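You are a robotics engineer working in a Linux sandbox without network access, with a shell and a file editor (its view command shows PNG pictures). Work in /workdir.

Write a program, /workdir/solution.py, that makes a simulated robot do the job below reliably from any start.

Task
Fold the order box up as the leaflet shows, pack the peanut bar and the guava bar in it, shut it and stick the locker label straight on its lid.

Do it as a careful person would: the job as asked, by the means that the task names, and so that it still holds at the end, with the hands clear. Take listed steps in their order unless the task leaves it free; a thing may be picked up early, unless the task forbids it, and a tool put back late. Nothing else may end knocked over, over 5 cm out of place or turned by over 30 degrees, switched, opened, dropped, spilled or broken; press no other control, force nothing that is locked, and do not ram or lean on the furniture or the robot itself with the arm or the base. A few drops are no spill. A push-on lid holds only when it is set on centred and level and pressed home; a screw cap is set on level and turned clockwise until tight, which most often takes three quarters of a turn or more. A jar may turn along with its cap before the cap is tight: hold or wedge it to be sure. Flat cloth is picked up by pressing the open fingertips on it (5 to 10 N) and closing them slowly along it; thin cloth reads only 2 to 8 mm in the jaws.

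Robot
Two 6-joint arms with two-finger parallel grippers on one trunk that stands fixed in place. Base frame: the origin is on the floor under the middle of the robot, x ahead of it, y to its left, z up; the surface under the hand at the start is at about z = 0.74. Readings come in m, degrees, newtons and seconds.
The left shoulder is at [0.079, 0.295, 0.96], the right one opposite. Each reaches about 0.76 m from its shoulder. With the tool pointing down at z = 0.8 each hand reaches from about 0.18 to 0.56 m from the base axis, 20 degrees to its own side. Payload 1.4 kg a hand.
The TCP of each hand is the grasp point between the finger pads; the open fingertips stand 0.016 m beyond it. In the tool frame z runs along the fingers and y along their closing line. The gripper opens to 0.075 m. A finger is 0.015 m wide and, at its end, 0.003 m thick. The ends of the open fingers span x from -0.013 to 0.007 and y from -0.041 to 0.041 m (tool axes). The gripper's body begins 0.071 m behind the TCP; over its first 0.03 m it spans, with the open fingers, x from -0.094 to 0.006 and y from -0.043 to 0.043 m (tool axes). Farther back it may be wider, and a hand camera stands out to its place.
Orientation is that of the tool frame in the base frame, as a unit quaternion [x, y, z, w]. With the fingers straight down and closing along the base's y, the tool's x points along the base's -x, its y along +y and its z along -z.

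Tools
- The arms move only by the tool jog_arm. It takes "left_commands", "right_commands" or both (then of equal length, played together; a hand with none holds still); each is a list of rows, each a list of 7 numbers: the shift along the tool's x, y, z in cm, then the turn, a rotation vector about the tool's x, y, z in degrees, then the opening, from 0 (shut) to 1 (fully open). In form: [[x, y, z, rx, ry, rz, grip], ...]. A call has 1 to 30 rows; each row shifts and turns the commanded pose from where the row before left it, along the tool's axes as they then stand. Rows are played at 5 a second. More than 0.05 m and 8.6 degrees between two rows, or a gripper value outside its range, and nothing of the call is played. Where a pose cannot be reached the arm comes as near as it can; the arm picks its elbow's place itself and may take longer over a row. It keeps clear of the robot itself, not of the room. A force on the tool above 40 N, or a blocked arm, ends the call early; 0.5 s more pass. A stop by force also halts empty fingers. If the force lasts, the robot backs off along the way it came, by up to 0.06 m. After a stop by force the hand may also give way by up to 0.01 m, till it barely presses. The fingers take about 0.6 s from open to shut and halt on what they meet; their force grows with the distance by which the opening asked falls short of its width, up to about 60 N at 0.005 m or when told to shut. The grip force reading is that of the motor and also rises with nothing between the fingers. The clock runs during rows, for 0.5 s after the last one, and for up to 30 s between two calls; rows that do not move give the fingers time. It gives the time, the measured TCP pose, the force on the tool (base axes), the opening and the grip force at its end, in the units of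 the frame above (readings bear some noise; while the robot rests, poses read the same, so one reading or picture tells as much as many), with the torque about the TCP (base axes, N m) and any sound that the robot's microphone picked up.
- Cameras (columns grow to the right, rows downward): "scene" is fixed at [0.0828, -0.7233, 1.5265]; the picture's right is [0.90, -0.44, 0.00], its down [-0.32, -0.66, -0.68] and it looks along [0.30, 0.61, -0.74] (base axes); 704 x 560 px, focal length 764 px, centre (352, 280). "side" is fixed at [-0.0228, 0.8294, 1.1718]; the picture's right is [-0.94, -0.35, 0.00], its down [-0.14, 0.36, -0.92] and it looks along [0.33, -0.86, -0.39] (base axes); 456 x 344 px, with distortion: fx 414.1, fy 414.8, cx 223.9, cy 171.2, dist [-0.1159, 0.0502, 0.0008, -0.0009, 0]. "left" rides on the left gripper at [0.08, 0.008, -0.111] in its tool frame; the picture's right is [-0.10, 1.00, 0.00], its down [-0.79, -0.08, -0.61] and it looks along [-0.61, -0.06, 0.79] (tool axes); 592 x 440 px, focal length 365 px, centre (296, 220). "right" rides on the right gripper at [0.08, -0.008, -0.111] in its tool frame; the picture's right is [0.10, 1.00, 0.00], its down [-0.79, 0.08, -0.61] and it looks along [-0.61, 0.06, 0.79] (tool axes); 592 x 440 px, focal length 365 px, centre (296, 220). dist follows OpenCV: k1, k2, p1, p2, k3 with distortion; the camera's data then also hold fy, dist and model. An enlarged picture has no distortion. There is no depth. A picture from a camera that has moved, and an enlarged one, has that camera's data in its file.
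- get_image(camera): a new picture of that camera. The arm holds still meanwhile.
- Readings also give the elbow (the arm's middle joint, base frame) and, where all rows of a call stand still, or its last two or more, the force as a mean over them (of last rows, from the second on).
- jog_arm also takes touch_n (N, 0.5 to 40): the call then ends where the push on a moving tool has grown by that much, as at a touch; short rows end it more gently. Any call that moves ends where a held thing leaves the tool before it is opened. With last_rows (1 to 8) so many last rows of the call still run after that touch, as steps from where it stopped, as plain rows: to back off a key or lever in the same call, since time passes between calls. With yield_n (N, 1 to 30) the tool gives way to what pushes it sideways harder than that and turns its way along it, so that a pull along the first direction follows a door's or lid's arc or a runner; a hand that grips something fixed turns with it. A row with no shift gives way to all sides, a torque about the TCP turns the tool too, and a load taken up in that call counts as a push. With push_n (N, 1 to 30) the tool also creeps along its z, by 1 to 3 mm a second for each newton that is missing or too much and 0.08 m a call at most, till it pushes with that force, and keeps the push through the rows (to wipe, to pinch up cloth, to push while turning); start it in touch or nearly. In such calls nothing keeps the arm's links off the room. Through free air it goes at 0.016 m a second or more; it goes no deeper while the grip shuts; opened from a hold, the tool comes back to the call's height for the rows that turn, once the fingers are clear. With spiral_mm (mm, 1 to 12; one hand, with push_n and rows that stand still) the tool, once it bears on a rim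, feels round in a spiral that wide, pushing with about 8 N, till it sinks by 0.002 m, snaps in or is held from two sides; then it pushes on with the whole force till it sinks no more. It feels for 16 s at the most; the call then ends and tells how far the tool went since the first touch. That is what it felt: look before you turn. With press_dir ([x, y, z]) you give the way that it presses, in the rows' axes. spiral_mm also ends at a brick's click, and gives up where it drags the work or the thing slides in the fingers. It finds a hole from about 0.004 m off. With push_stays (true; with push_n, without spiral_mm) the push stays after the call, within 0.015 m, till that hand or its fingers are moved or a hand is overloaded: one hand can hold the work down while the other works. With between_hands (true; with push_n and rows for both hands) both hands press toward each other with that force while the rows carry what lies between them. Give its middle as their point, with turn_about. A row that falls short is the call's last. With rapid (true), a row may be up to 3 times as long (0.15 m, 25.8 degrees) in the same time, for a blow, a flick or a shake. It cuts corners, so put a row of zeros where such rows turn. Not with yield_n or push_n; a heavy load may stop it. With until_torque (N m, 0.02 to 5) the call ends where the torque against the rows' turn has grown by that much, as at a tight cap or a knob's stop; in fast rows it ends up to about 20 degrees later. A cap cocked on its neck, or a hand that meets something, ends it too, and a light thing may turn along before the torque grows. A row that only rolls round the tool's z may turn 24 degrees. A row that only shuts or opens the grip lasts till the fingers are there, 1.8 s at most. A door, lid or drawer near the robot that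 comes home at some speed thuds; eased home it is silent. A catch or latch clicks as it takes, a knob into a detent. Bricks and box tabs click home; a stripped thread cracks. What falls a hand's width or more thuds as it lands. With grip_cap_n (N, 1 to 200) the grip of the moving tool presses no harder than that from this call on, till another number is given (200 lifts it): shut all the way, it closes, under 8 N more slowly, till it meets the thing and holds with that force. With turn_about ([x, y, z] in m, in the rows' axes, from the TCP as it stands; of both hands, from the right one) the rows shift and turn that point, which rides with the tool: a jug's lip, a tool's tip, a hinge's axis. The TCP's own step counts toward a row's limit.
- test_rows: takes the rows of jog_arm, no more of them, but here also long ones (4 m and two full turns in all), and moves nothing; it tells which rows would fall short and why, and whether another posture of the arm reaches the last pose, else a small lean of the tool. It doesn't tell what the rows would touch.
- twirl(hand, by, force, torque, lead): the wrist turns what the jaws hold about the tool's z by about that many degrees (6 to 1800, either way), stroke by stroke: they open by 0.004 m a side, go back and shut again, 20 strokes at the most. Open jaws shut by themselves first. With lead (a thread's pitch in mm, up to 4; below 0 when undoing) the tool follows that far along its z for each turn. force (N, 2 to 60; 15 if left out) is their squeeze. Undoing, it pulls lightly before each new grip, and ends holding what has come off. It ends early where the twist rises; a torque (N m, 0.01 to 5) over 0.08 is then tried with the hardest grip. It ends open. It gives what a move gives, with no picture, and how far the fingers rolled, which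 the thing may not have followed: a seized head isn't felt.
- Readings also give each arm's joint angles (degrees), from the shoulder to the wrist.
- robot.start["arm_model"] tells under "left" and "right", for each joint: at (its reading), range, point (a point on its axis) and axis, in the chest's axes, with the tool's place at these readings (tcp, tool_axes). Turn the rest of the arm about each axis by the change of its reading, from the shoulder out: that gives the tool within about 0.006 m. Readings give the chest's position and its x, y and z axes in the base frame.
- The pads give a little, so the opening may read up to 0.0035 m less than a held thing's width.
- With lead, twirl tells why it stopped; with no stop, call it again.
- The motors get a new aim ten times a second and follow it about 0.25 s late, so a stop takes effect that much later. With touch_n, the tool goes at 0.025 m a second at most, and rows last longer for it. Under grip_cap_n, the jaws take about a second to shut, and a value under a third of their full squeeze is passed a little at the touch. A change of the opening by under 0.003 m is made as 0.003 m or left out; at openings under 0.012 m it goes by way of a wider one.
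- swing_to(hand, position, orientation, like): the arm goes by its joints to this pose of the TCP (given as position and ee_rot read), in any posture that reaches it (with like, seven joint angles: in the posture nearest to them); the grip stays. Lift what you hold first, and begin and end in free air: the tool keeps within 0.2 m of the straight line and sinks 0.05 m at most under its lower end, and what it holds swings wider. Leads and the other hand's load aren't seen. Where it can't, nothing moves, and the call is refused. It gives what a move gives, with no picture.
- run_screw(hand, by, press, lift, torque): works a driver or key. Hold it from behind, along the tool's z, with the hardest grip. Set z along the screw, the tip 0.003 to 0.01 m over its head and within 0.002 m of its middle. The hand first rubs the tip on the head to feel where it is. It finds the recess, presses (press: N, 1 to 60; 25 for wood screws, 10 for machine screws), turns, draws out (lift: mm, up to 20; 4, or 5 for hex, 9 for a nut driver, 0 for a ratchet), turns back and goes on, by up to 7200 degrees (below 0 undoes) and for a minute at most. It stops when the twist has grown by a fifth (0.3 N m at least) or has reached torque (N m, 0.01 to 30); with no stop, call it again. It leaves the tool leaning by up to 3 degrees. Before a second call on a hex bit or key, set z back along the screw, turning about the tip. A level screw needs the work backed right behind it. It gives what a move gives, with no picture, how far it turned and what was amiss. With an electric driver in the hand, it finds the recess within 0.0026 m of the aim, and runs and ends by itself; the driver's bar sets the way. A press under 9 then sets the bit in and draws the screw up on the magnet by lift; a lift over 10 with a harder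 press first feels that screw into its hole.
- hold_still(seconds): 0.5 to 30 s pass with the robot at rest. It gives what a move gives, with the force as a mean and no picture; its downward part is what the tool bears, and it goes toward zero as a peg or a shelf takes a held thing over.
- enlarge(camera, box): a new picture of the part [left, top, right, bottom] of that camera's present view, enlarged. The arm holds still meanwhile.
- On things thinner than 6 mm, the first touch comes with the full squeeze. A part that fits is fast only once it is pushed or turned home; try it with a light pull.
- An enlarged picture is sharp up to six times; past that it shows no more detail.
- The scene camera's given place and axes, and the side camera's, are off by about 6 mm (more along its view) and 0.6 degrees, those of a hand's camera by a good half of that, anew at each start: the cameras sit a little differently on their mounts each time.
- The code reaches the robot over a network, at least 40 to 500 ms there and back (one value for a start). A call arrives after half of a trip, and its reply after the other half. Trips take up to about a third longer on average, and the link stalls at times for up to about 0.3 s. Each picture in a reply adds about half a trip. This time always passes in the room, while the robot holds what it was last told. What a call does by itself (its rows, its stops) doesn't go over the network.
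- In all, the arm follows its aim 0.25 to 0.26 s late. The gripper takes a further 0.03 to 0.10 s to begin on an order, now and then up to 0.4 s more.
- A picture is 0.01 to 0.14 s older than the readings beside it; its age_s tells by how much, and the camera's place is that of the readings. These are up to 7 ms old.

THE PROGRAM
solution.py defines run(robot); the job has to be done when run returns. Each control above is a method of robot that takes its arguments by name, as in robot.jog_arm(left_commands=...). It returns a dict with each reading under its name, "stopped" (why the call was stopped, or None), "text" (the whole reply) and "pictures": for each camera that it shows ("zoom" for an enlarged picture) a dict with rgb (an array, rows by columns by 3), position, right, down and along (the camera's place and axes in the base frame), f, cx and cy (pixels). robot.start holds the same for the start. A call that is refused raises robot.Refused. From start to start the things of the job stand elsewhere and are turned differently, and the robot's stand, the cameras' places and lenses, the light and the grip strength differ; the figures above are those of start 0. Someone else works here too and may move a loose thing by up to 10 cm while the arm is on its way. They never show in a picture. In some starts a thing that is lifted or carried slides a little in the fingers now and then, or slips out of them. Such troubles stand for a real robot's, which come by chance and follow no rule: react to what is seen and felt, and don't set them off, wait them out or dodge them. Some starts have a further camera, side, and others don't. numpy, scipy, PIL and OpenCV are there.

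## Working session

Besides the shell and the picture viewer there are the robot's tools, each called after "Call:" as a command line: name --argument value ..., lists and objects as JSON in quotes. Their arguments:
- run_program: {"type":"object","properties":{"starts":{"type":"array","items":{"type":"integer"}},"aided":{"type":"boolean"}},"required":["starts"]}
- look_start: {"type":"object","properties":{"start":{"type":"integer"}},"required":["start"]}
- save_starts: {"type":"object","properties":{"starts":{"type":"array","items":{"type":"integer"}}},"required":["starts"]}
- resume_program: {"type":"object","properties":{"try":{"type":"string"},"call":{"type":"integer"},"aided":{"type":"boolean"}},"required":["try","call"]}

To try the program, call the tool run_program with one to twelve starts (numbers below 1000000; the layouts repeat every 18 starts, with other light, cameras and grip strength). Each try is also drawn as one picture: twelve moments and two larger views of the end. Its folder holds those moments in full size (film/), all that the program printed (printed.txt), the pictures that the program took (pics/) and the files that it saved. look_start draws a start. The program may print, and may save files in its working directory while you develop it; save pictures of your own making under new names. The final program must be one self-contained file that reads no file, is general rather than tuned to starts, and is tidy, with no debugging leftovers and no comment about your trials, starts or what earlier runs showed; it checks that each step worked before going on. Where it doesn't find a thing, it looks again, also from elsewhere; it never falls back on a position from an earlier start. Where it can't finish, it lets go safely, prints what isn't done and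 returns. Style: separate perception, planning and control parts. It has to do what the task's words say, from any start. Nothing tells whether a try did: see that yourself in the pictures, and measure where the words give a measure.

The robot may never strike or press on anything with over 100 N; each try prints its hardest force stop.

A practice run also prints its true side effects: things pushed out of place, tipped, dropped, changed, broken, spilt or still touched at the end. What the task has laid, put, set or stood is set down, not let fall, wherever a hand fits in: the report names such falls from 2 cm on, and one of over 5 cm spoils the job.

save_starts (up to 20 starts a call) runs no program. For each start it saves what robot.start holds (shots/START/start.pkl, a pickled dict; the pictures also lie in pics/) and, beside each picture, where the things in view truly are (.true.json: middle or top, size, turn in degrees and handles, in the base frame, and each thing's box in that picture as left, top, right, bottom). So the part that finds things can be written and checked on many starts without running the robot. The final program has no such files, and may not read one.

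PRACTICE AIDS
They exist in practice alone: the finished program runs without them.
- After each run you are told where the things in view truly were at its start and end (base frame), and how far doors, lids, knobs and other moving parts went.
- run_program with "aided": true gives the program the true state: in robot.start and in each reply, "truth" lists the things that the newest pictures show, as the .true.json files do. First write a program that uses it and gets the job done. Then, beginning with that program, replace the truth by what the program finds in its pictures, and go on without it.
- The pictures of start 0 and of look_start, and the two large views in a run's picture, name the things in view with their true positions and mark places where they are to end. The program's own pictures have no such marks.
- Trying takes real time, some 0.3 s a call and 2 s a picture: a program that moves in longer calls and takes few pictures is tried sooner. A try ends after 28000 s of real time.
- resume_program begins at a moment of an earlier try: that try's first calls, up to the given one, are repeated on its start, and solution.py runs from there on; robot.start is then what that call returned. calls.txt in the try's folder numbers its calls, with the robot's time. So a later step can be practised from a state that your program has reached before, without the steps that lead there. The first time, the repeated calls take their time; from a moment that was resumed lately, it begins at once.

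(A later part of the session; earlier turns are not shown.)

```bash
cd /workdir && ls && wc -l src/*.py dev/*.py
```

```text
__pycache__
bd.sh
build.sh
bx.sh
bx_old.sh
dev
dry.py
dryall.sh
ed.py
exp
lib.py
mont.py
off.py
out.sh
pics
plot.py
runs
shots
solution.py
src
src_old
src_old1
start0
tmp
v.py
   207 src/a_geom.py
    78 src/b_model.py
    57 src/c0_world.py
   183 src/c2_vision.py
   103 src/c3_things.py
    72 src/c4_armmodel.py
   257 src/d_plan.py
    16 src/f0_poses.py
   332 src/f1_moves.py
   193 src/f2_moves.py
   111 src/f3_places.py
   167 src/g0_body.py
   126 src/g1_hands.py
   158 src/g2_eyes.py
   320 src/h_job.py
    30 dev/a_util.py
   195 dev/b_harness.py
  2605 total
```

```bash
cd /workdir && cat src/h_job.py
```

```text
# ==============================================================================================
# THE JOB
# ==============================================================================================

ON_BACK_WALL = partial(press_holds, spots=[(100, v, 1.5) for v in (-75, -40, 40, 75)])
ON_BOTTOM = partial(press_holds, spots=[(25, v, 1.5, 90) for v in (-100, -50, 50, 100)])
ON_SIDE_PANELS = partial(press_holds, spots=[(10, -190, 1.5, 0), (10, 190, 1.5, 0)])
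ON_SIDES = partial(press_holds, spots=[(10, -190, 1.5, 0), (10, 190, 1.5, 0), (0, -100, 1.5, 90), (0, 100, 1.5, 90)])

FRONT = ["front", "left front ear", "right front ear"]
BITTEN = FRONT + ["bottom"]
EARS = ["left front ear", "left back ear", "right front ear", "right back ear"]
LABEL_BALLS = chain_of_balls((-25, 0, 15, 18), (25, 0, 15, 18), 3)
TRIES = 4


def expect(condition, otherwise):
    if not condition:
        raise Failure(otherwise)


class Job:
    def __init__(self, robot):
        self.world = World()
        self.hands = Hands(Body(robot), self.world)
        self.eyes, self.planner = Eyes(self.hands), self.hands.planner
        self.surveyed = self.labelled = False

    def stages(self):
        """What is to be done, how it is done, and how to tell that it is."""
        def bent(name, least):
            return lambda: self.world.angles[name] >= least

        return [("finding the things", self.find_things, lambda: self.surveyed),
                ("breaking the creases", self.break_creases, bent("front", 18)),
                ("front wall", self.raise_front_wall, bent("front", 70)),
                ("back wall", self.raise_back_wall, bent("back", 68)),
                *((ear, partial(self.fold_ear, ear), bent(ear, 70)) for ear in EARS),
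                *((side + " side wall", partial(self.roll_side, side), partial(self.is_latched, side)) for side in SIDES),
                *(("packing the " + bar, partial(self.pack, bar), partial(self.is_packed, bar)) for bar in BARS),
                *((side + " wing", partial(self.fold_wing, side), bent(side + " wing", 86)) for side in SIDES),
                ("shutting the lid", self.shut_lid, bent("lid", 87)),
                ("label", self.stick_label, lambda: self.labelled)]

    def is_latched(self, side):
        outer, top, inner = (self.world.angles[name] for name in side_panels(side)[:3])
        return outer > 84 and top + inner > 168

    def is_packed(self, name):
        return name not in self.world.bars

    def attempt(self, what, act, is_done):
        """Works at a stage until it is done; after a try that fails, the hands are freed and the box is seen afresh."""
        for tries_left in reversed(range(TRIES)):
            try:
                if tries_left < TRIES - 1:
                    self.free_hands()
                    if self.surveyed:
                        self.eyes.look(reach=15)
                if not is_done():
                    act()
                return expect(is_done(), "it didn't hold")
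            except Failure:
                if not tries_left:
                    raise

    def free_hands(self):
        hands = self.hands
        for side in sorted(SIDES, key=lambda side: bool(hands.holding) and hands.holding.side == side):
            hands.withdraw(side)
        hands.park(*SIDES)

    def prepare(self, ways, touched, holds=None):
        """Chooses among the ways to make a move on the box and those to hold it meanwhile, takes the hold
        and brings the other hand to its start. Gives the move for the box as it is seen from there."""
        world, hands = self.world, self.hands

        def approached(move):
            hands.approach(move)
            self.eyes.look([*self.eyes.fixed, move.side])
            return apart(world.box, planned) < 0.01 and replace(move, steps=moved(move.steps, world.box @ inv(planned)))

        for _ in range(TRIES):
            planned = world.box
            if holds:
                move, hold = self.planner.best_with_hold(ways(world), touched, hands.with_present(holds(world)))
            else:
                move, hold = self.planner.best(ways(world), touched), None
            if not hands.has_hold(hold):
                hands.let_go()
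                hold = hold and approached(hold)
                if hold:
                    hands.take_hold(hold)
                if (holds and not hold) or "bottom" in world.worked:
                    continue
            move = approached(move)
            if move:
                return move
            hands.let_go()
        raise Failure("the box doesn't stay where it is")

    def make(self, ways, touched, holds=None):
        move = self.prepare(ways, touched, holds)
        self.hands.lead(move.side, move.steps)
        self.eyes.look()

    def keep_in_place(self):
        """Takes the box back to its work place if it has got away from there."""
        distance, angle = gap(self.world.box, work_place(self.world))
        if distance > 0.02 or angle > 6:
            move = self.prepare(partial(box_returns, goal=work_place(self.world)), FRONT)
            self.hands.lead(move.side, move.steps)
            self.eyes.look(reach=15)

    def find_things(self):
        self.hands.park(*SIDES)
        self.eyes.find_blank()
        self.eyes.survey()
        self.eyes.measure_arms()
        self.eyes.survey()
        self.surveyed = True

    def first_place_cost(self, box):
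        world = copy(self.world)
        world.box, world.bars = box, {}
        try:
            move, _ = Planner(world, self.hands.arms).best_with_hold(first_folds(world, work_place(world)), BITTEN, ON_BACK_WALL(world))
        except Failure:
            return np.inf
        return move.cost + first_place_costs(world, [box])[0]

    def place_blank(self):
        """Moves the bars out of the way and slides the flat blank to where its first fold can be made."""
        world = self.world
        least, goal = min(((self.first_place_cost(box), box) for box in first_places(world)), key=lambda entry: entry[0])
        for strokes in range(14):
            course = blank_course(world, goal)
            is_placed = self.first_place_cost(world.box) < least + 1.5 + 0.3 * strokes
            points = needed_room(world, [world.box] if is_placed else course)
            name = min(BARS, key=lambda bar: bar_room(world.bars[bar], points))
            if bar_room(world.bars[name], points) < 0.008:
                self.shift_bar(name, points)
            elif is_placed:
                return
            else:
                self.slide_blank(course[:4])
            self.eyes.look(reach=20)
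        raise Failure("the flat box doesn't slide into place")

    def slide_blank(self, course):
        world, hands = self.world, self.hands
        left = self.planner.best(slides(world, course, "left"), ())
        right = self.planner.best_beside(slides(world, course, "right"), (), left)
        for move in (left, right):
            hands.travel(move.side, move.steps[0].tip, 0.0)
        if self.eyes.look(list(self.eyes.fixed)) < 0.008:
            hands.body.follow(left=left.steps, right=right.steps)
            world.box = course[-1]

    def break_creases(self):
        world, hands = self.world, self.hands
        self.place_blank()
        goal = work_place(world)
        move = self.prepare(partial(first_folds, goal=goal), BITTEN, ON_BACK_WALL)
        bite, fold, carry = sections(move)
        hands.lead(move.side, bite)
        self.eyes.look()
        expect(world.angles["bottom"] > 2, "the finger slipped off the front edge")
        hands.lead(move.side, fold)
        hands.let_go()
        hands.park(OTHER[move.side])
        self.eyes.look()
        expect(world.angles["bottom"] > 20, "the front wall isn't in the fingers")
        hands.lead(move.side, carry)
        self.eyes.look(reach=15)

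    def raise_front_wall(self):
        self.keep_in_place()
        self.make(partial(front_wall_folds, goal=142), FRONT, ON_BOTTOM)

    def raise_back_wall(self):
        self.keep_in_place()
        self.make(partial(back_wall_folds, goal=141), ["tuck"], ON_SIDE_PANELS)

    def fold_ear(self, name):
        self.keep_in_place()
        self.make(partial(ear_folds, name=name, goal=150), [name], ON_SIDES)

    def roll_side(self, side):
        world, other, panels = self.world, OTHER[side], side_panels(side)
        self.keep_in_place()
        if self.is_latched(other):
            for_lift = for_roll = partial(press_holds, spots=[(-10, SIGN[other] * 88, 59.6)])
        else:
            for_lift = partial(press_holds, spots=[(-10, SIGN[other] * v, 1.5, way) for v, way in ((30, 0), (50, 0), (30, 90))])
            for_roll = partial(ear_holds, side=other)
        if world.angles[panels[0]] < 8:
            if world.angles["front"] < 77:
                self.make(partial(front_wall_folds, goal=96), FRONT, ON_SIDE_PANELS)
            if world.angles["back"] < 76:
                self.make(partial(back_wall_folds, goal=90), ["tuck"], ON_SIDE_PANELS)
            self.make(partial(side_lifts, side=side), panels[:3], for_lift)
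            expect(world.angles[panels[0]] >= 8, "the finger slipped off the side panel's edge")
        self.make(partial(side_rolls, side=side), panels, for_roll)
        expect(self.is_latched(side), "the tabs aren't in their slots")
        self.make(partial(top_presses, side=side), panels)

    def reach_for(self, name, place, ways, touched):
        """Brings a hand to the start of the best way to take a thing. Gives that move for the
        thing as it is seen from there, and the thing's pose."""
        for _ in range(TRIES):
            planned, move = place, self.planner.best(ways(place), touched)
            self.hands.approach(move)
            place = self.eyes.locate(name, planned, [move.side])
            if apart(place, planned, 0.04) < 0.012:
                taking, rest = sections(move)
                return replace(move, steps=moved(taking, place @ inv(planned)) + rest), place
        raise Failure("the %s doesn't stay where it is" % name)

    def carry_bar(self, name, ways, into_box=False):
        """Takes a bar to where the best of the ways leads, and tells the pose that it should then have."""
        world, hands = self.world, self.hands
        move, world.bars[name] = self.reach_for(name, world.bars[name], ways, [name])
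        (taking, laying), side, arm = sections(move), move.side, hands.arms[move.side]
        hands.lead(side, taking)
        expect(0.04 < arm.opening < 0.058, "the %s isn't in the fingers" % name)
        world.carried, planned, held = name, world.box, inv(taking[-2].tip) @ world.bars[name]
        load = np.column_stack([apply(held, BAR_BALLS[:, :3]), BAR_BALLS[:, 3]])
        try:
            hands.travel(side, laying[0].tip, load=load)
            if into_box:
                self.eyes.look()
                laying = moved(laying, world.box @ inv(planned))
        except Failure:
            hands.travel(side, taking[-1].tip, load=load)
            hands.lead(side, [Step(taking[-2].tip, pace=0.004)])
            raise
        finally:
            world.carried = None
        expect(arm.opening > 0.01, "the %s slipped out of the fingers" % name)
        hands.lead(side, laying)
        return next(step.tip for step in laying if step.squeeze) @ held

    def shift_bar(self, name, points):
        laid = self.carry_bar(name, partial(bar_shifts, goals=bar_rests(self.world, name, points)))
        self.hands.park(*SIDES)
        self.world.bars[name] = self.eyes.locate(name, laid)

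    def can_pack(self, name, across):
        try:
            return self.planner.best(bar_packs(self.world, self.world.bars[name], across), [name]).cost < 5
        except Failure:
            return False

    def pack(self, name):
        world, across = self.world, (-32, 32)[BARS.index(name)]
        self.keep_in_place()
        self.hands.park(*SIDES)
        world.bars.update({bar: self.eyes.locate(bar, place) for bar, place in world.bars.items()})
        for _ in range(2):
            if not self.can_pack(name, across):
                self.shift_bar(name, around(world.corners(), 0.04) * [1, 1, 0] + TABLE * Z)
        self.carry_bar(name, partial(bar_packs, world, across=across), into_box=True)
        expect(self.eyes.is_in_box(name), "the %s isn't seen in the box" % name)
        del world.bars[name]

    def fold_wing(self, side):
        self.keep_in_place()
        self.make(partial(wing_folds, side=side, goal=168), [side + " wing"], partial(front_holds, side=OTHER[side]))

    def shut_lid(self):
        world, hands = self.world, self.hands
        self.keep_in_place()
        if world.angles["tuck"] < 55:
            self.make(partial(tuck_folds, goal=122), ["tuck"])
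            expect(world.angles["tuck"] >= 55, "the tuck flap sprang back")
        move = self.prepare(lid_shuts, ["tuck", "lid"])
        tucking, pressing = sections(move)
        hands.lead(move.side, tucking)
        self.eyes.look()
        expect(world.angles["lid"] > 66 and 100 < world.angles["tuck"] < 132, "the tuck flap isn't inside the front wall")
        hands.lead(move.side, pressing)
        self.eyes.look(reach=12)

    def stick_label(self):
        world, hands, eyes = self.world, self.hands, self.eyes
        move, label = self.reach_for("label", world.label, partial(label_takes, world), ["feeder", "lid"])
        side = move.side
        hands.lead(side, sections(move)[0])
        hands.travel(side, shifted(label_grip(lid_middle(world), *move.note), 0.03 * Z), load=LABEL_BALLS)
        eyes.look()
        laying = label_laying(world, side, label_grip(lid_middle(world), *move.note))
        hold = self.planner.best_beside(label_holds(world, OTHER[side]), ["lid"], laying)
        down, out = sections(laying)
        hands.lead(side, down)
        hands.travel(hold.side, hold.steps[0].tip, 0.0)
        hands.take_hold(hold)
        hands.lead(side, out)
        hands.park(side)
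        hands.let_go()
        self.make(label_rubs, ["lid"])
        hands.park(*SIDES)
        lid = lid_middle(world)
        found = (eyes.spot(camera, "label", lid, lid[2, 3]) for camera in (*eyes.fixed, *SIDES))
        self.labelled = any(label is not None and apart(label, lid) < 0.012 for label in found)


def run(robot):
    job = Job(robot)
    stages = job.stages()
    try:
        while stages:
            job.attempt(*stages[0])
            stages.pop(0)
    except (Failure, robot.Refused) as failure:
        print("Stopped at '%s': %s. Not done: %s." % (stages[0][0], failure, ", ".join(stage[0] for stage in stages)))
        try:
            job.free_hands()
        except (Failure, robot.Refused) as failure:
            print("The hands aren't clear: %s." % failure)
```

```bash
cd /workdir && cat src/g2_eyes.py && cat src/c0_world.py
```

```text
def around(points, margin):
    return (np.reshape(points, (-1, 1, 3)) + margin * np.vstack([np.eye(3), -np.eye(3)])).reshape(-1, 3)


# Heading, lean and height of the left hand in the shots from which its arm is measured
SHOTS = [(-20, (10, 5), 0.17), (-90, (0, 0), 0.08), (-90, (-20, 25), 0.04), (-50, (20, 0), 0.03), (0, (-25, 0), 0.05),
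         (10, (0, 35), 0.04), (60, (15, 20), 0.08), (80, (-10, 10), 0.03)]


class Eyes:
    """Takes pictures and keeps what is known of the work place up to date."""

    def __init__(self, hands):
        self.hands, self.body, self.world = hands, hands.body, hands.world
        self.first = self.body.robot.start["pictures"]
        self.fixed = {camera: np.eye(4) for camera in ("scene", "side") if camera in self.first}  # how each is misplaced
        self.white = {}

    def place(self, camera):
        if camera in SIDES:
            return self.body.arms[camera].tip @ self.body.arms[camera].model.mount
        return self.fixed[camera] @ camera_pose(self.first[camera])

    def view(self, camera, points=None):
        """A new view, enlarged to what it shows of these points."""
        first, size = self.first[camera], np.array(self.first[camera]["rgb"].shape[1::-1])
        low, high = 0 * size, size
        if points is not None:
            seen = apply(inv(self.place(camera)), points)
            pixels = np.clip([first["cx"], first["cy"]] + first["f"] * seen[:, :2] / np.maximum(seen[:, 2:], 0.001), 0, size)
            if np.ptp(pixels, axis=0).min() > 15:
                low, high = pixels.min(axis=0), pixels.max(axis=0)
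        picture = self.body.call("enlarge", camera=camera, box=[int(a) for a in (*low, *high)])["pictures"]["zoom"]
        if camera not in self.white:
            self.white[camera] = table_colour(picture)
        return View(picture, self.place(camera), self.white[camera], (1.2, 0.4) if camera in SIDES else (0.2, 0.02))

    def find_blank(self):
        """Finds the flat blank, and from it how the fixed cameras sit."""
        world = self.world
        for cameras in (["scene"], list(self.first)):
            views = [self.view(camera, around(WORK_AREA, 0.15)) for camera in cameras]
            fit = Fit(views[:1], search_box(views, world.angles, np.arange(-180, 180, 6)), world.angles)
            count, share = fit.refine((25, 16, 12, 8, 5, 3), 30, {}).support()
            if count > 80 and share > 0.45:
                break
        else:
            raise Failure("the flat box isn't seen")
        world.box = fit.box
        for camera in list(self.fixed):
            fit = self._shot(self.view(camera, around(world.corners(), 0.03)), (7, 0.7))
            if fit:
                self.fixed[camera] = fit.views[0].place @ inv(camera_pose(self.first[camera]))
            elif camera != "scene":
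                del self.fixed[camera]

    def _shot(self, view, doubt):
        """The fit of a camera's place to the flat blank; None if too little of that is seen."""
        view.doubt = doubt
        fit = Fit([view], self.world.box, self.world.angles).refine((40, 30, 22, 16, 11, 7, 5, 3, 2, 1.5, 1.5), 0.001, {})
        count, share = fit.support()
        return fit if count > 45 and share > 0.6 else None

    def measure_arms(self):
        """Learns the arms' errors from shots of the flat blank that each hand takes."""
        hands, world, shots = self.hands, self.world, {}
        for side in SIDES * 3:
            if side not in shots:
                taken = [shot for way in SHOTS for shot in self._take_shot(side, *way)]
                hands.park(side)
                if self.look(list(self.fixed)) < 0.0015 and len(taken) >= 5:
                    shots[side] = taken
        if len(shots) < 2:
            raise Failure("the hands' cameras don't show the flat box")
        shift, self.misfit = calibrate({side: arm.model for side, arm in hands.arms.items()}, shots, world.box)
        self.fixed = {camera: shift @ misplacement for camera, misplacement in self.fixed.items()}
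        world.box = shift @ world.box
        for arm in hands.arms.values():
            arm.aim, arm.aimed_q = arm.tip, arm.q.copy()
        hands.park(*SIDES)

    def _take_shot(self, side, heading, lean, height):
        arm, mirror, moves = self.body.arms[side], SIGN[side], []
        for ahead, aside, less in product((-0.05, -0.02, 0.01, 0.04), (0.0, 0.04, 0.08, 0.12), (0, 10, 25)):
            R = hand(mirror * (heading - less * np.sign(heading)), (lean[0], mirror * lean[1]))
            tip = pose(R, (self.world.box @ BLANK_MIDDLE)[:3, 3] + [ahead, mirror * aside, height])
            moves.append(Move(side, [Step(tip, WIDEST)], 3 * ahead - 5 * aside + less / 30))
        try:
            self.hands.travel(side, self.hands.planner.best(moves, ()).steps[0].tip, WIDEST)
        except Failure:
            return []
        fit = self._shot(self.view(side), (12, 4))
        return [(arm.q.copy(), arm.slip.copy(), fit)] if fit else []

    def survey(self):
        """Finds all that lies and stands round the box."""
        world = self.world
        views = [self.view(camera) for camera in ("scene", *SIDES)]
        world.table_edge = max(find_table_edge(view) for view in views)
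        feet = (find_leaflet(view) for view in in_turn(views, map(self.view, self._elsewhere())))
        world.leaflet = next((foot for foot in feet if foot is not None), None)
        world.label = self.locate("label", world.label)
        for name in BARS:
            world.bars[name] = self.locate(name, world.bars.get(name))
        self.hands.park(*SIDES)

    def _elsewhere(self, first="left"):
        """Takes each hand in turn to places from which it looks down on its side of the table, and names its camera."""
        for side in (first, OTHER[first]):
            for x, y, heading in ((0.3, 0.33, 0), (0.42, 0.3, -10), (0.36, 0.4, 45), (0.26, 0.36, 90), (0.36, 0.1, -30)):
                tip = pose(hand(SIGN[side] * heading), (x, SIGN[side] * y, TABLE + 0.2))
                try:
                    self.hands.approach(self.hands.planner.best([Move(side, [Step(tip, WIDEST)])], (), limit=1.0))
                except Failure:
                    continue
                yield side

    def spot(self, camera, name, near=None, height=None):
        """The pose of a bar or the label as one camera shows it, or None."""
        height = height or LOOKS[name][2]
        found = None if near is None else fit_thing(self.view(camera, around(near[:3, 3], 0.08)), name, height)
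        if found is None:
            for place, _ in patches(self.view(camera), name, height)[:1]:
                found = fit_thing(self.view(camera, around(place[:3, 3], 0.09)), name, height)
        if name in BARS and near is not None and found is not None and found[:3, 0] @ near[:3, 0] < 0:
            found = slid(found, (0, 0, 180))
        return found

    def locate(self, name, near=None, first=()):
        side = "right" if name == "label" else "left"
        for camera in in_turn(first, ["scene", side], self._elsewhere(side), self.fixed):
            found = self.spot(camera, name, near)
            if found is not None:
                return found
        raise Failure("the %s isn't seen" % name)

    def is_in_box(self, name):
        for camera in in_turn(SIDES, self.fixed, self._elsewhere()):
            for place, _ in patches(self.view(camera, around(self.world.box[:3, 3], 0.12)), name, TABLE + CARD + BAR[2])[:1]:
                if (np.abs((inv(self.world.box) @ place)[:2, 3]) < (0.05, 0.078)).all():
                    return True
        return False

    def look(self, cameras=None, reach=8):
        """Measures the box and its creases, and tells how far it has moved."""
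        world = self.world
        cameras, doubtful = cameras or [*self.fixed, *SIDES], [name for name in NAMES if name in world.worked]
        fit = fit_box([self.view(camera, around(world.corners(), 0.04)) for camera in cameras], world.box, world.angles, doubtful, reach)
        if fit.support()[1] < 0.55:
            views = [self.view(camera, around(world.corners(), 0.12)) for camera in cameras]
            box = search_box(views, world.angles, yaw_of(world.box) + np.arange(-42, 43, 6))
            other = fit_box(views, box, world.angles, doubtful, 20)
            fit = other if other.support()[1] > fit.support()[1] + 0.05 else fit
            if fit.support()[1] < 0.3:
                raise Failure("the box isn't seen")
        distance = apart(fit.box, world.box)
        world.box, world.angles, world.worked = fit.box, fit.angles, set()
        return distance
# ----------------------------------------------------------------------------------------------
# The work place
# ----------------------------------------------------------------------------------------------

BARS = ("peanut bar", "guava bar")
BAR = np.array([0.085, 0.052, 0.017])
FEEDER = np.array([0.143, 0.12, 0.075])  # with the label that stands out from it
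SHELF_FRONT, SHELF_TOP = 0.15, 0.894  # both arms stand on this shelf


class Failure(Exception):
    """A step that didn't work or can't be made."""


@dataclass
class Block:
    frame: np.ndarray
    half: np.ndarray
    berth: float = 0.025  # the room that an arm should leave to it
    weight: float = 4.0

    def gaps(self, balls):
        local = np.abs(apply(inv(self.frame).astype(np.float32), balls[0])) - np.float32(self.half)
        x, y, z = np.moveaxis(local, -1, 0)
        outside = np.sqrt(np.maximum(x, 0) ** 2 + np.maximum(y, 0) ** 2 + np.maximum(z, 0) ** 2)
        return outside + np.minimum(np.maximum(np.maximum(x, y), z), 0) - balls[1]


class World:
    """What is known of the work place."""

    crease_strength = 0.9  # N m for each metre of crease

    def __init__(self):
        self.box = None
        self.angles = dict.fromkeys(PANELS, 0.0)
        self.worked = set()  # the creases that have been bent since they were last seen
        self.bars = {}  # the poses of those that aren't packed
        self.carried = None
        self.label = None  # its pose on the feeder, with x toward the feeder
        self.leaflet = None
        self.table_edge = None

    def blocks(self):
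        """The things that stand in an arm's way, apart from the box."""
        blocks = {name: Block(bar, BAR / 2, 0.012, 2.0) for name, bar in self.bars.items() if name != self.carried}
        if self.label is not None:
            blocks["feeder"] = Block(self.label @ pose(p=(0.048, 0, -FEEDER[2] / 2)), FEEDER / 2)
        if self.leaflet is not None:
            blocks["leaflet"] = Block(self.leaflet @ pose(rot(Y, 20)) @ pose(p=(0.05, 0, 0.14)), np.array([0.05, 0.23, 0.15]))
        return blocks

    def frames(self, **moved):
        return panel_frames({**self.angles, **moved}, self.box)

    def corners(self):
        return np.vstack([apply(frame, PANELS[name].outline) for name, frame in self.frames().items()])
```

```bash
cd /workdir && cat src/c2_vision.py
```

```text
# ==============================================================================================
# PERCEPTION: the box and its creases by their edges, the other things by their colours
# ==============================================================================================

class View:
    """A picture, in colours that make the table white, and the place that it was taken from."""

    def __init__(self, picture, place, white, doubt=(0.2, 0.02)):
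        self.place, self.f, self.centre = place, picture["f"], np.array([picture["cx"], picture["cy"]])
        self.image = (cv2.GaussianBlur(picture["rgb"].astype(np.float32), (0, 0), 0.7) + 4) / np.float32(white)
        self.doubt = doubt  # by how many mm and degrees the place may be off

    def project(self, points):
        seen = apply(inv(self.place), points)
        return self.centre + self.f * seen[..., :2] / np.maximum(seen[..., 2:], 0.001)

    def sample(self, pixels, image=None):
        """The values at pixels that are given as an array of rows; near zero outside the picture."""
        return cv2.remap(self.image if image is None else image, np.clip(pixels, -9, 9999).astype(np.float32), None,
                         cv2.INTER_LINEAR, borderValue=(1e-3,) * 3)


def tints(colours):
    """How far the colours are from white toward yellow, and from yellow toward red."""
    return np.log(colours[..., 0] / colours[..., 2]), np.log(colours[..., 0] / colours[..., 1])


def is_card(colours):
    warm, red = tints(colours)
    return (warm > 0.24) & (warm < 0.8) & (np.abs(red - 0.39 * warm) < 0.075) & (colours[..., 1] > 0.12)


def hull_planes(outline, count=14):
    """The lines round a panel, as rows (a, b, c) with a x + b y + c > 0 inside."""
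    corners = cv2.convexHull(outline[:, :2].astype(np.float32))[:, 0]
    inward = unit((np.roll(corners, -1, axis=0) - corners) @ [[0, 1], [-1, 0]])
    return np.resize(np.column_stack([inward, -(corners * inward).sum(axis=1)]), (count, 3))


def lineage(name):
    return [name] + lineage(PANELS[name].parent) if name in PANELS else []


NAMES = list(PANELS)
BORDERS = np.array([hull_planes(panel.outline) for panel in PANELS.values()], np.float32)
CARRIES = np.array([[crease in lineage(name) for name in NAMES] for crease in NAMES])
EDGE_PANEL = np.concatenate([[i] * len(panel.edges) for i, panel in enumerate(PANELS.values())])
EDGES = np.vstack([panel.edges for panel in PANELS.values()])


def cast(frames, eye, points):
    """For each panel and each sight line to a point, the share of the way at which they meet."""
    axes = frames[:, :3, :3]
    start = np.einsum("pi,pij->pj", eye - frames[:, :3, 3], axes).astype(np.float32)[..., None]
    way = np.swapaxes(axes, 1, 2).astype(np.float32) @ (points - eye).T.astype(np.float32)
    share = -start[:, 2] / (way[:, 2] + 1e-9)
    spot = start + share[:, None] * way
    spot[:, 2] = 1
    return np.where(((BORDERS @ spot).min(axis=1) > 0) & (share > 0), share, np.inf)


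class Sighting:
    """The edges of the box that a view should show, and where within some mm of there it shows them."""

    def __init__(self, view, frames, reach, stride=1):
        frames, eye = np.array(list(frames.values())), view.place[:3, 3]
        panel, edges = EDGE_PANEL[::stride], EDGES[::stride]
        axes, cut = frames[panel, :3, :3], edges[:, 6] > 0
        points = np.einsum("nij,nj->ni", axes, edges[:, :3]) + frames[panel, :3, 3]
        outward, ray = np.einsum("nij,nj->ni", axes, edges[:, 3:6]), unit(points - eye)
        face = axes[..., 2] * -np.sign(dot(axes[..., 2], ray))[:, None]
        across = np.cross(ray, np.cross(face, outward))
        length, across = np.linalg.norm(across, axis=1), unit(across)
        points = points + np.where(cut[:, None], face, across) * CARD / 2
        before = cast(frames, eye, points - 0.002 * across)
        before[panel, np.arange(len(panel))] = np.inf
        free = np.isinf(cast(frames, eye, points + 0.005 * across).min(axis=0))
        pixels = view.project(points)
        keep = ((before.min(axis=0) > 0.999) & (cut | free) & (length > 0.25) & (dot(across, outward) > 0.2)
                & ((pixels > 2) & (pixels < np.array(view.image.shape[1::-1]) - 3)).all(axis=1))
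        keep[0] = True
        self.panel, self.points, self.across, self.length = panel[keep], points[keep], across[keep], length[keep] * stride
        strip = np.maximum(0, -dot(face, across) * cut)[keep] * CARD / MM
        self._match(view, pixels[keep], strip, free[keep], reach)

    def _match(self, view, pixels, strip, free, reach):
        """Goes across each edge, from the card's face outward, to where its colour ends."""
        normal = view.project(self.points + MM * self.across) - pixels
        self.pixel = 1 / np.maximum(np.linalg.norm(normal, axis=1), 1e-6)
        step, rows = np.maximum(reach / 10, 0.7 * self.pixel), np.arange(len(pixels))
        line = view.sample(pixels[:, None] + (normal * step[:, None])[:, None] * np.arange(-15, 26)[:, None])
        at, card = np.arange(4, 27), is_card(line)
        offsets = np.outer(step, at - 15)
        contrast = np.abs((line[:, at + 1] - line[:, at - 1]) / line[:, at - 3]).max(axis=2)
        unrest = np.abs(line[:, at - 4, 1] / line[:, at - 3, 1] - 1)
        beyond = np.minimum(at + 3 + np.round(strip / step).astype(int)[:, None], 40)
        able = card[:, at - 3] & card[:, at - 4] & ~(free[:, None] & card[rows[:, None], beyond])
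        able &= (contrast > 0.04 + 2.5 * unrest) & (np.abs(offsets) <= reach + step[:, None] / 2)
        able[:, 1:-1] &= (contrast[:, 1:-1] >= contrast[:, :-2]) & (contrast[:, 1:-1] >= contrast[:, 2:])
        merit = able * np.minimum(contrast, 0.15) * (1 - 0.5 * np.abs(offsets) / (reach + step[:, None]))
        best = 1 + merit[:, 1:-1].argmax(axis=1)
        a, b, c = (contrast[rows, best + i] for i in (-1, 0, 1))
        self.offset = offsets[rows, best] + step * np.clip((a - c) / np.minimum(2 * (a - 2 * b + c), -1e-6), -1, 1)
        self.found = able[rows, best]
        self.blur = strip * (strip < 2 * np.maximum(self.pixel, step))
        self.covered = ~self.found & ~card[:, 10] & (line[:, 10, 1] < 0.45)

    def score(self, reach):
        """For each edge point, how well the picture bears it out; the dark robot may cover it."""
        return self.length * (self.found * (1 - 0.6 * np.minimum(1, (self.offset / reach) ** 2)) - 0.4 * ~self.covered)


FOCUS = pose(p=(0.0, 0.0, 0.13))  # a camera's misplacement is reckoned at this point before it


class Fit:
    """The place of the box, its creases and the places of the cameras, drawn onto the edges in pictures."""

    def __init__(self, views, box, angles):
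        self.views, self.box, self.angles = views, box, dict(angles)
        self.given = [view.place for view in views]
        self.nudges = np.zeros((len(views), 6))

    def sightings(self, reach, stride=1, **moved):
        frames = panel_frames({**self.angles, **moved}, self.box)
        return [Sighting(view, frames, reach, stride) for view in self.views]

    def score(self, reach, **moved):
        return sum(seen.score(reach).sum() for seen in self.sightings(reach, 2, **moved))

    def choose(self, states, reach):
        self.angles.update(max(states, key=lambda state: self.score(reach, **state)))

    def refine(self, reaches, box_doubt, crease_doubts):
        """Each doubt tells by how many mm or degrees that value may be off."""
        creases = [NAMES.index(name) for name in crease_doubts]
        doubts = np.r_[box_doubt, box_doubt, box_doubt / 2, list(crease_doubts.values()),
                       np.repeat([view.doubt for view in self.views], 3)]
        shared = 3 + len(creases)
        values = np.r_[np.zeros(shared), self.nudges.ravel()]
        for reach in reaches:
            firmness, pull = np.diag(doubts ** -2.0), -values / doubts ** 2
            frames = panel_frames(self.angles, self.box)
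            for i, (view, seen) in enumerate(zip(self.views, self.sightings(reach))):
                points, across, offset, panel = (a[seen.found] for a in (seen.points, seen.across, seen.offset, seen.panel))

                def turning(frame, pivot):
                    return np.cross(points - apply(frame, pivot), across) @ frame[:3, :3] * np.radians(1) / MM

                J = np.zeros((len(points), len(values)))
                J[:, :2], J[:, 2] = across[:, :2], turning(self.box, 0 * Z)[:, 2]
                for column, (name, crease) in enumerate(zip(crease_doubts, creases), 3):
                    J[:, column] = turning(frames[name], PANELS[name].pivot) @ PANELS[name].axis * CARRIES[crease, panel]
                J[:, shared + 6 * i:][:, :6] = -np.hstack([across @ view.place[:3, :3], turning(view.place, FOCUS[:3, 3])])
                spread = (np.maximum(0.5 * seen.pixel, reach / 5) + seen.blur)[seen.found]
                weight = seen.length[seen.found] / (spread ** 2 + offset ** 2 / 3) / 10
                firmness, pull = firmness + J.T * weight @ J, pull + J.T * weight @ offset
            change = np.linalg.solve(firmness, pull)
            values, self.box = values + change, slid(self.box, change)
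            self.angles.update({name: self.angles[name] + by for name, by in zip(crease_doubts, change[3:])})
            self.nudges = values[shared:].reshape(-1, 6)
            for view, given, by in zip(self.views, self.given, self.nudges):
                view.place = given @ FOCUS @ nudge(by) @ inv(FOCUS)
        self.spread = np.linalg.inv(firmness)
        return self

    def support(self, names=NAMES):
        """How many edge points of these panels are found where they should be, and what share that is."""
        good = total = 0.0
        for seen in self.sightings(2.5):
            own = np.isin(seen.panel, [NAMES.index(name) for name in names]) * seen.length
            good, total = good + own @ seen.found, total + own @ ~seen.covered
        return good, good / (total + 1)


def fit_box(views, box, angles, doubtful, reach=8):
    fit = Fit(views, box, angles)
    doubts = {name: 10.0 if name in doubtful else 3.0 if angles[name] > 5 else 0.5 for name in NAMES}
    fit.refine((reach, (reach + 5) / 2, 5), reach, doubts)
    for name in doubtful:
        fit.choose([{name: angle} for angle in [fit.angles[name], *range(0, 130, 5)]], 4)
        fit.refine((5, 3), 3, doubts)
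    return fit.refine((4, 3, 2), 3, doubts)
```

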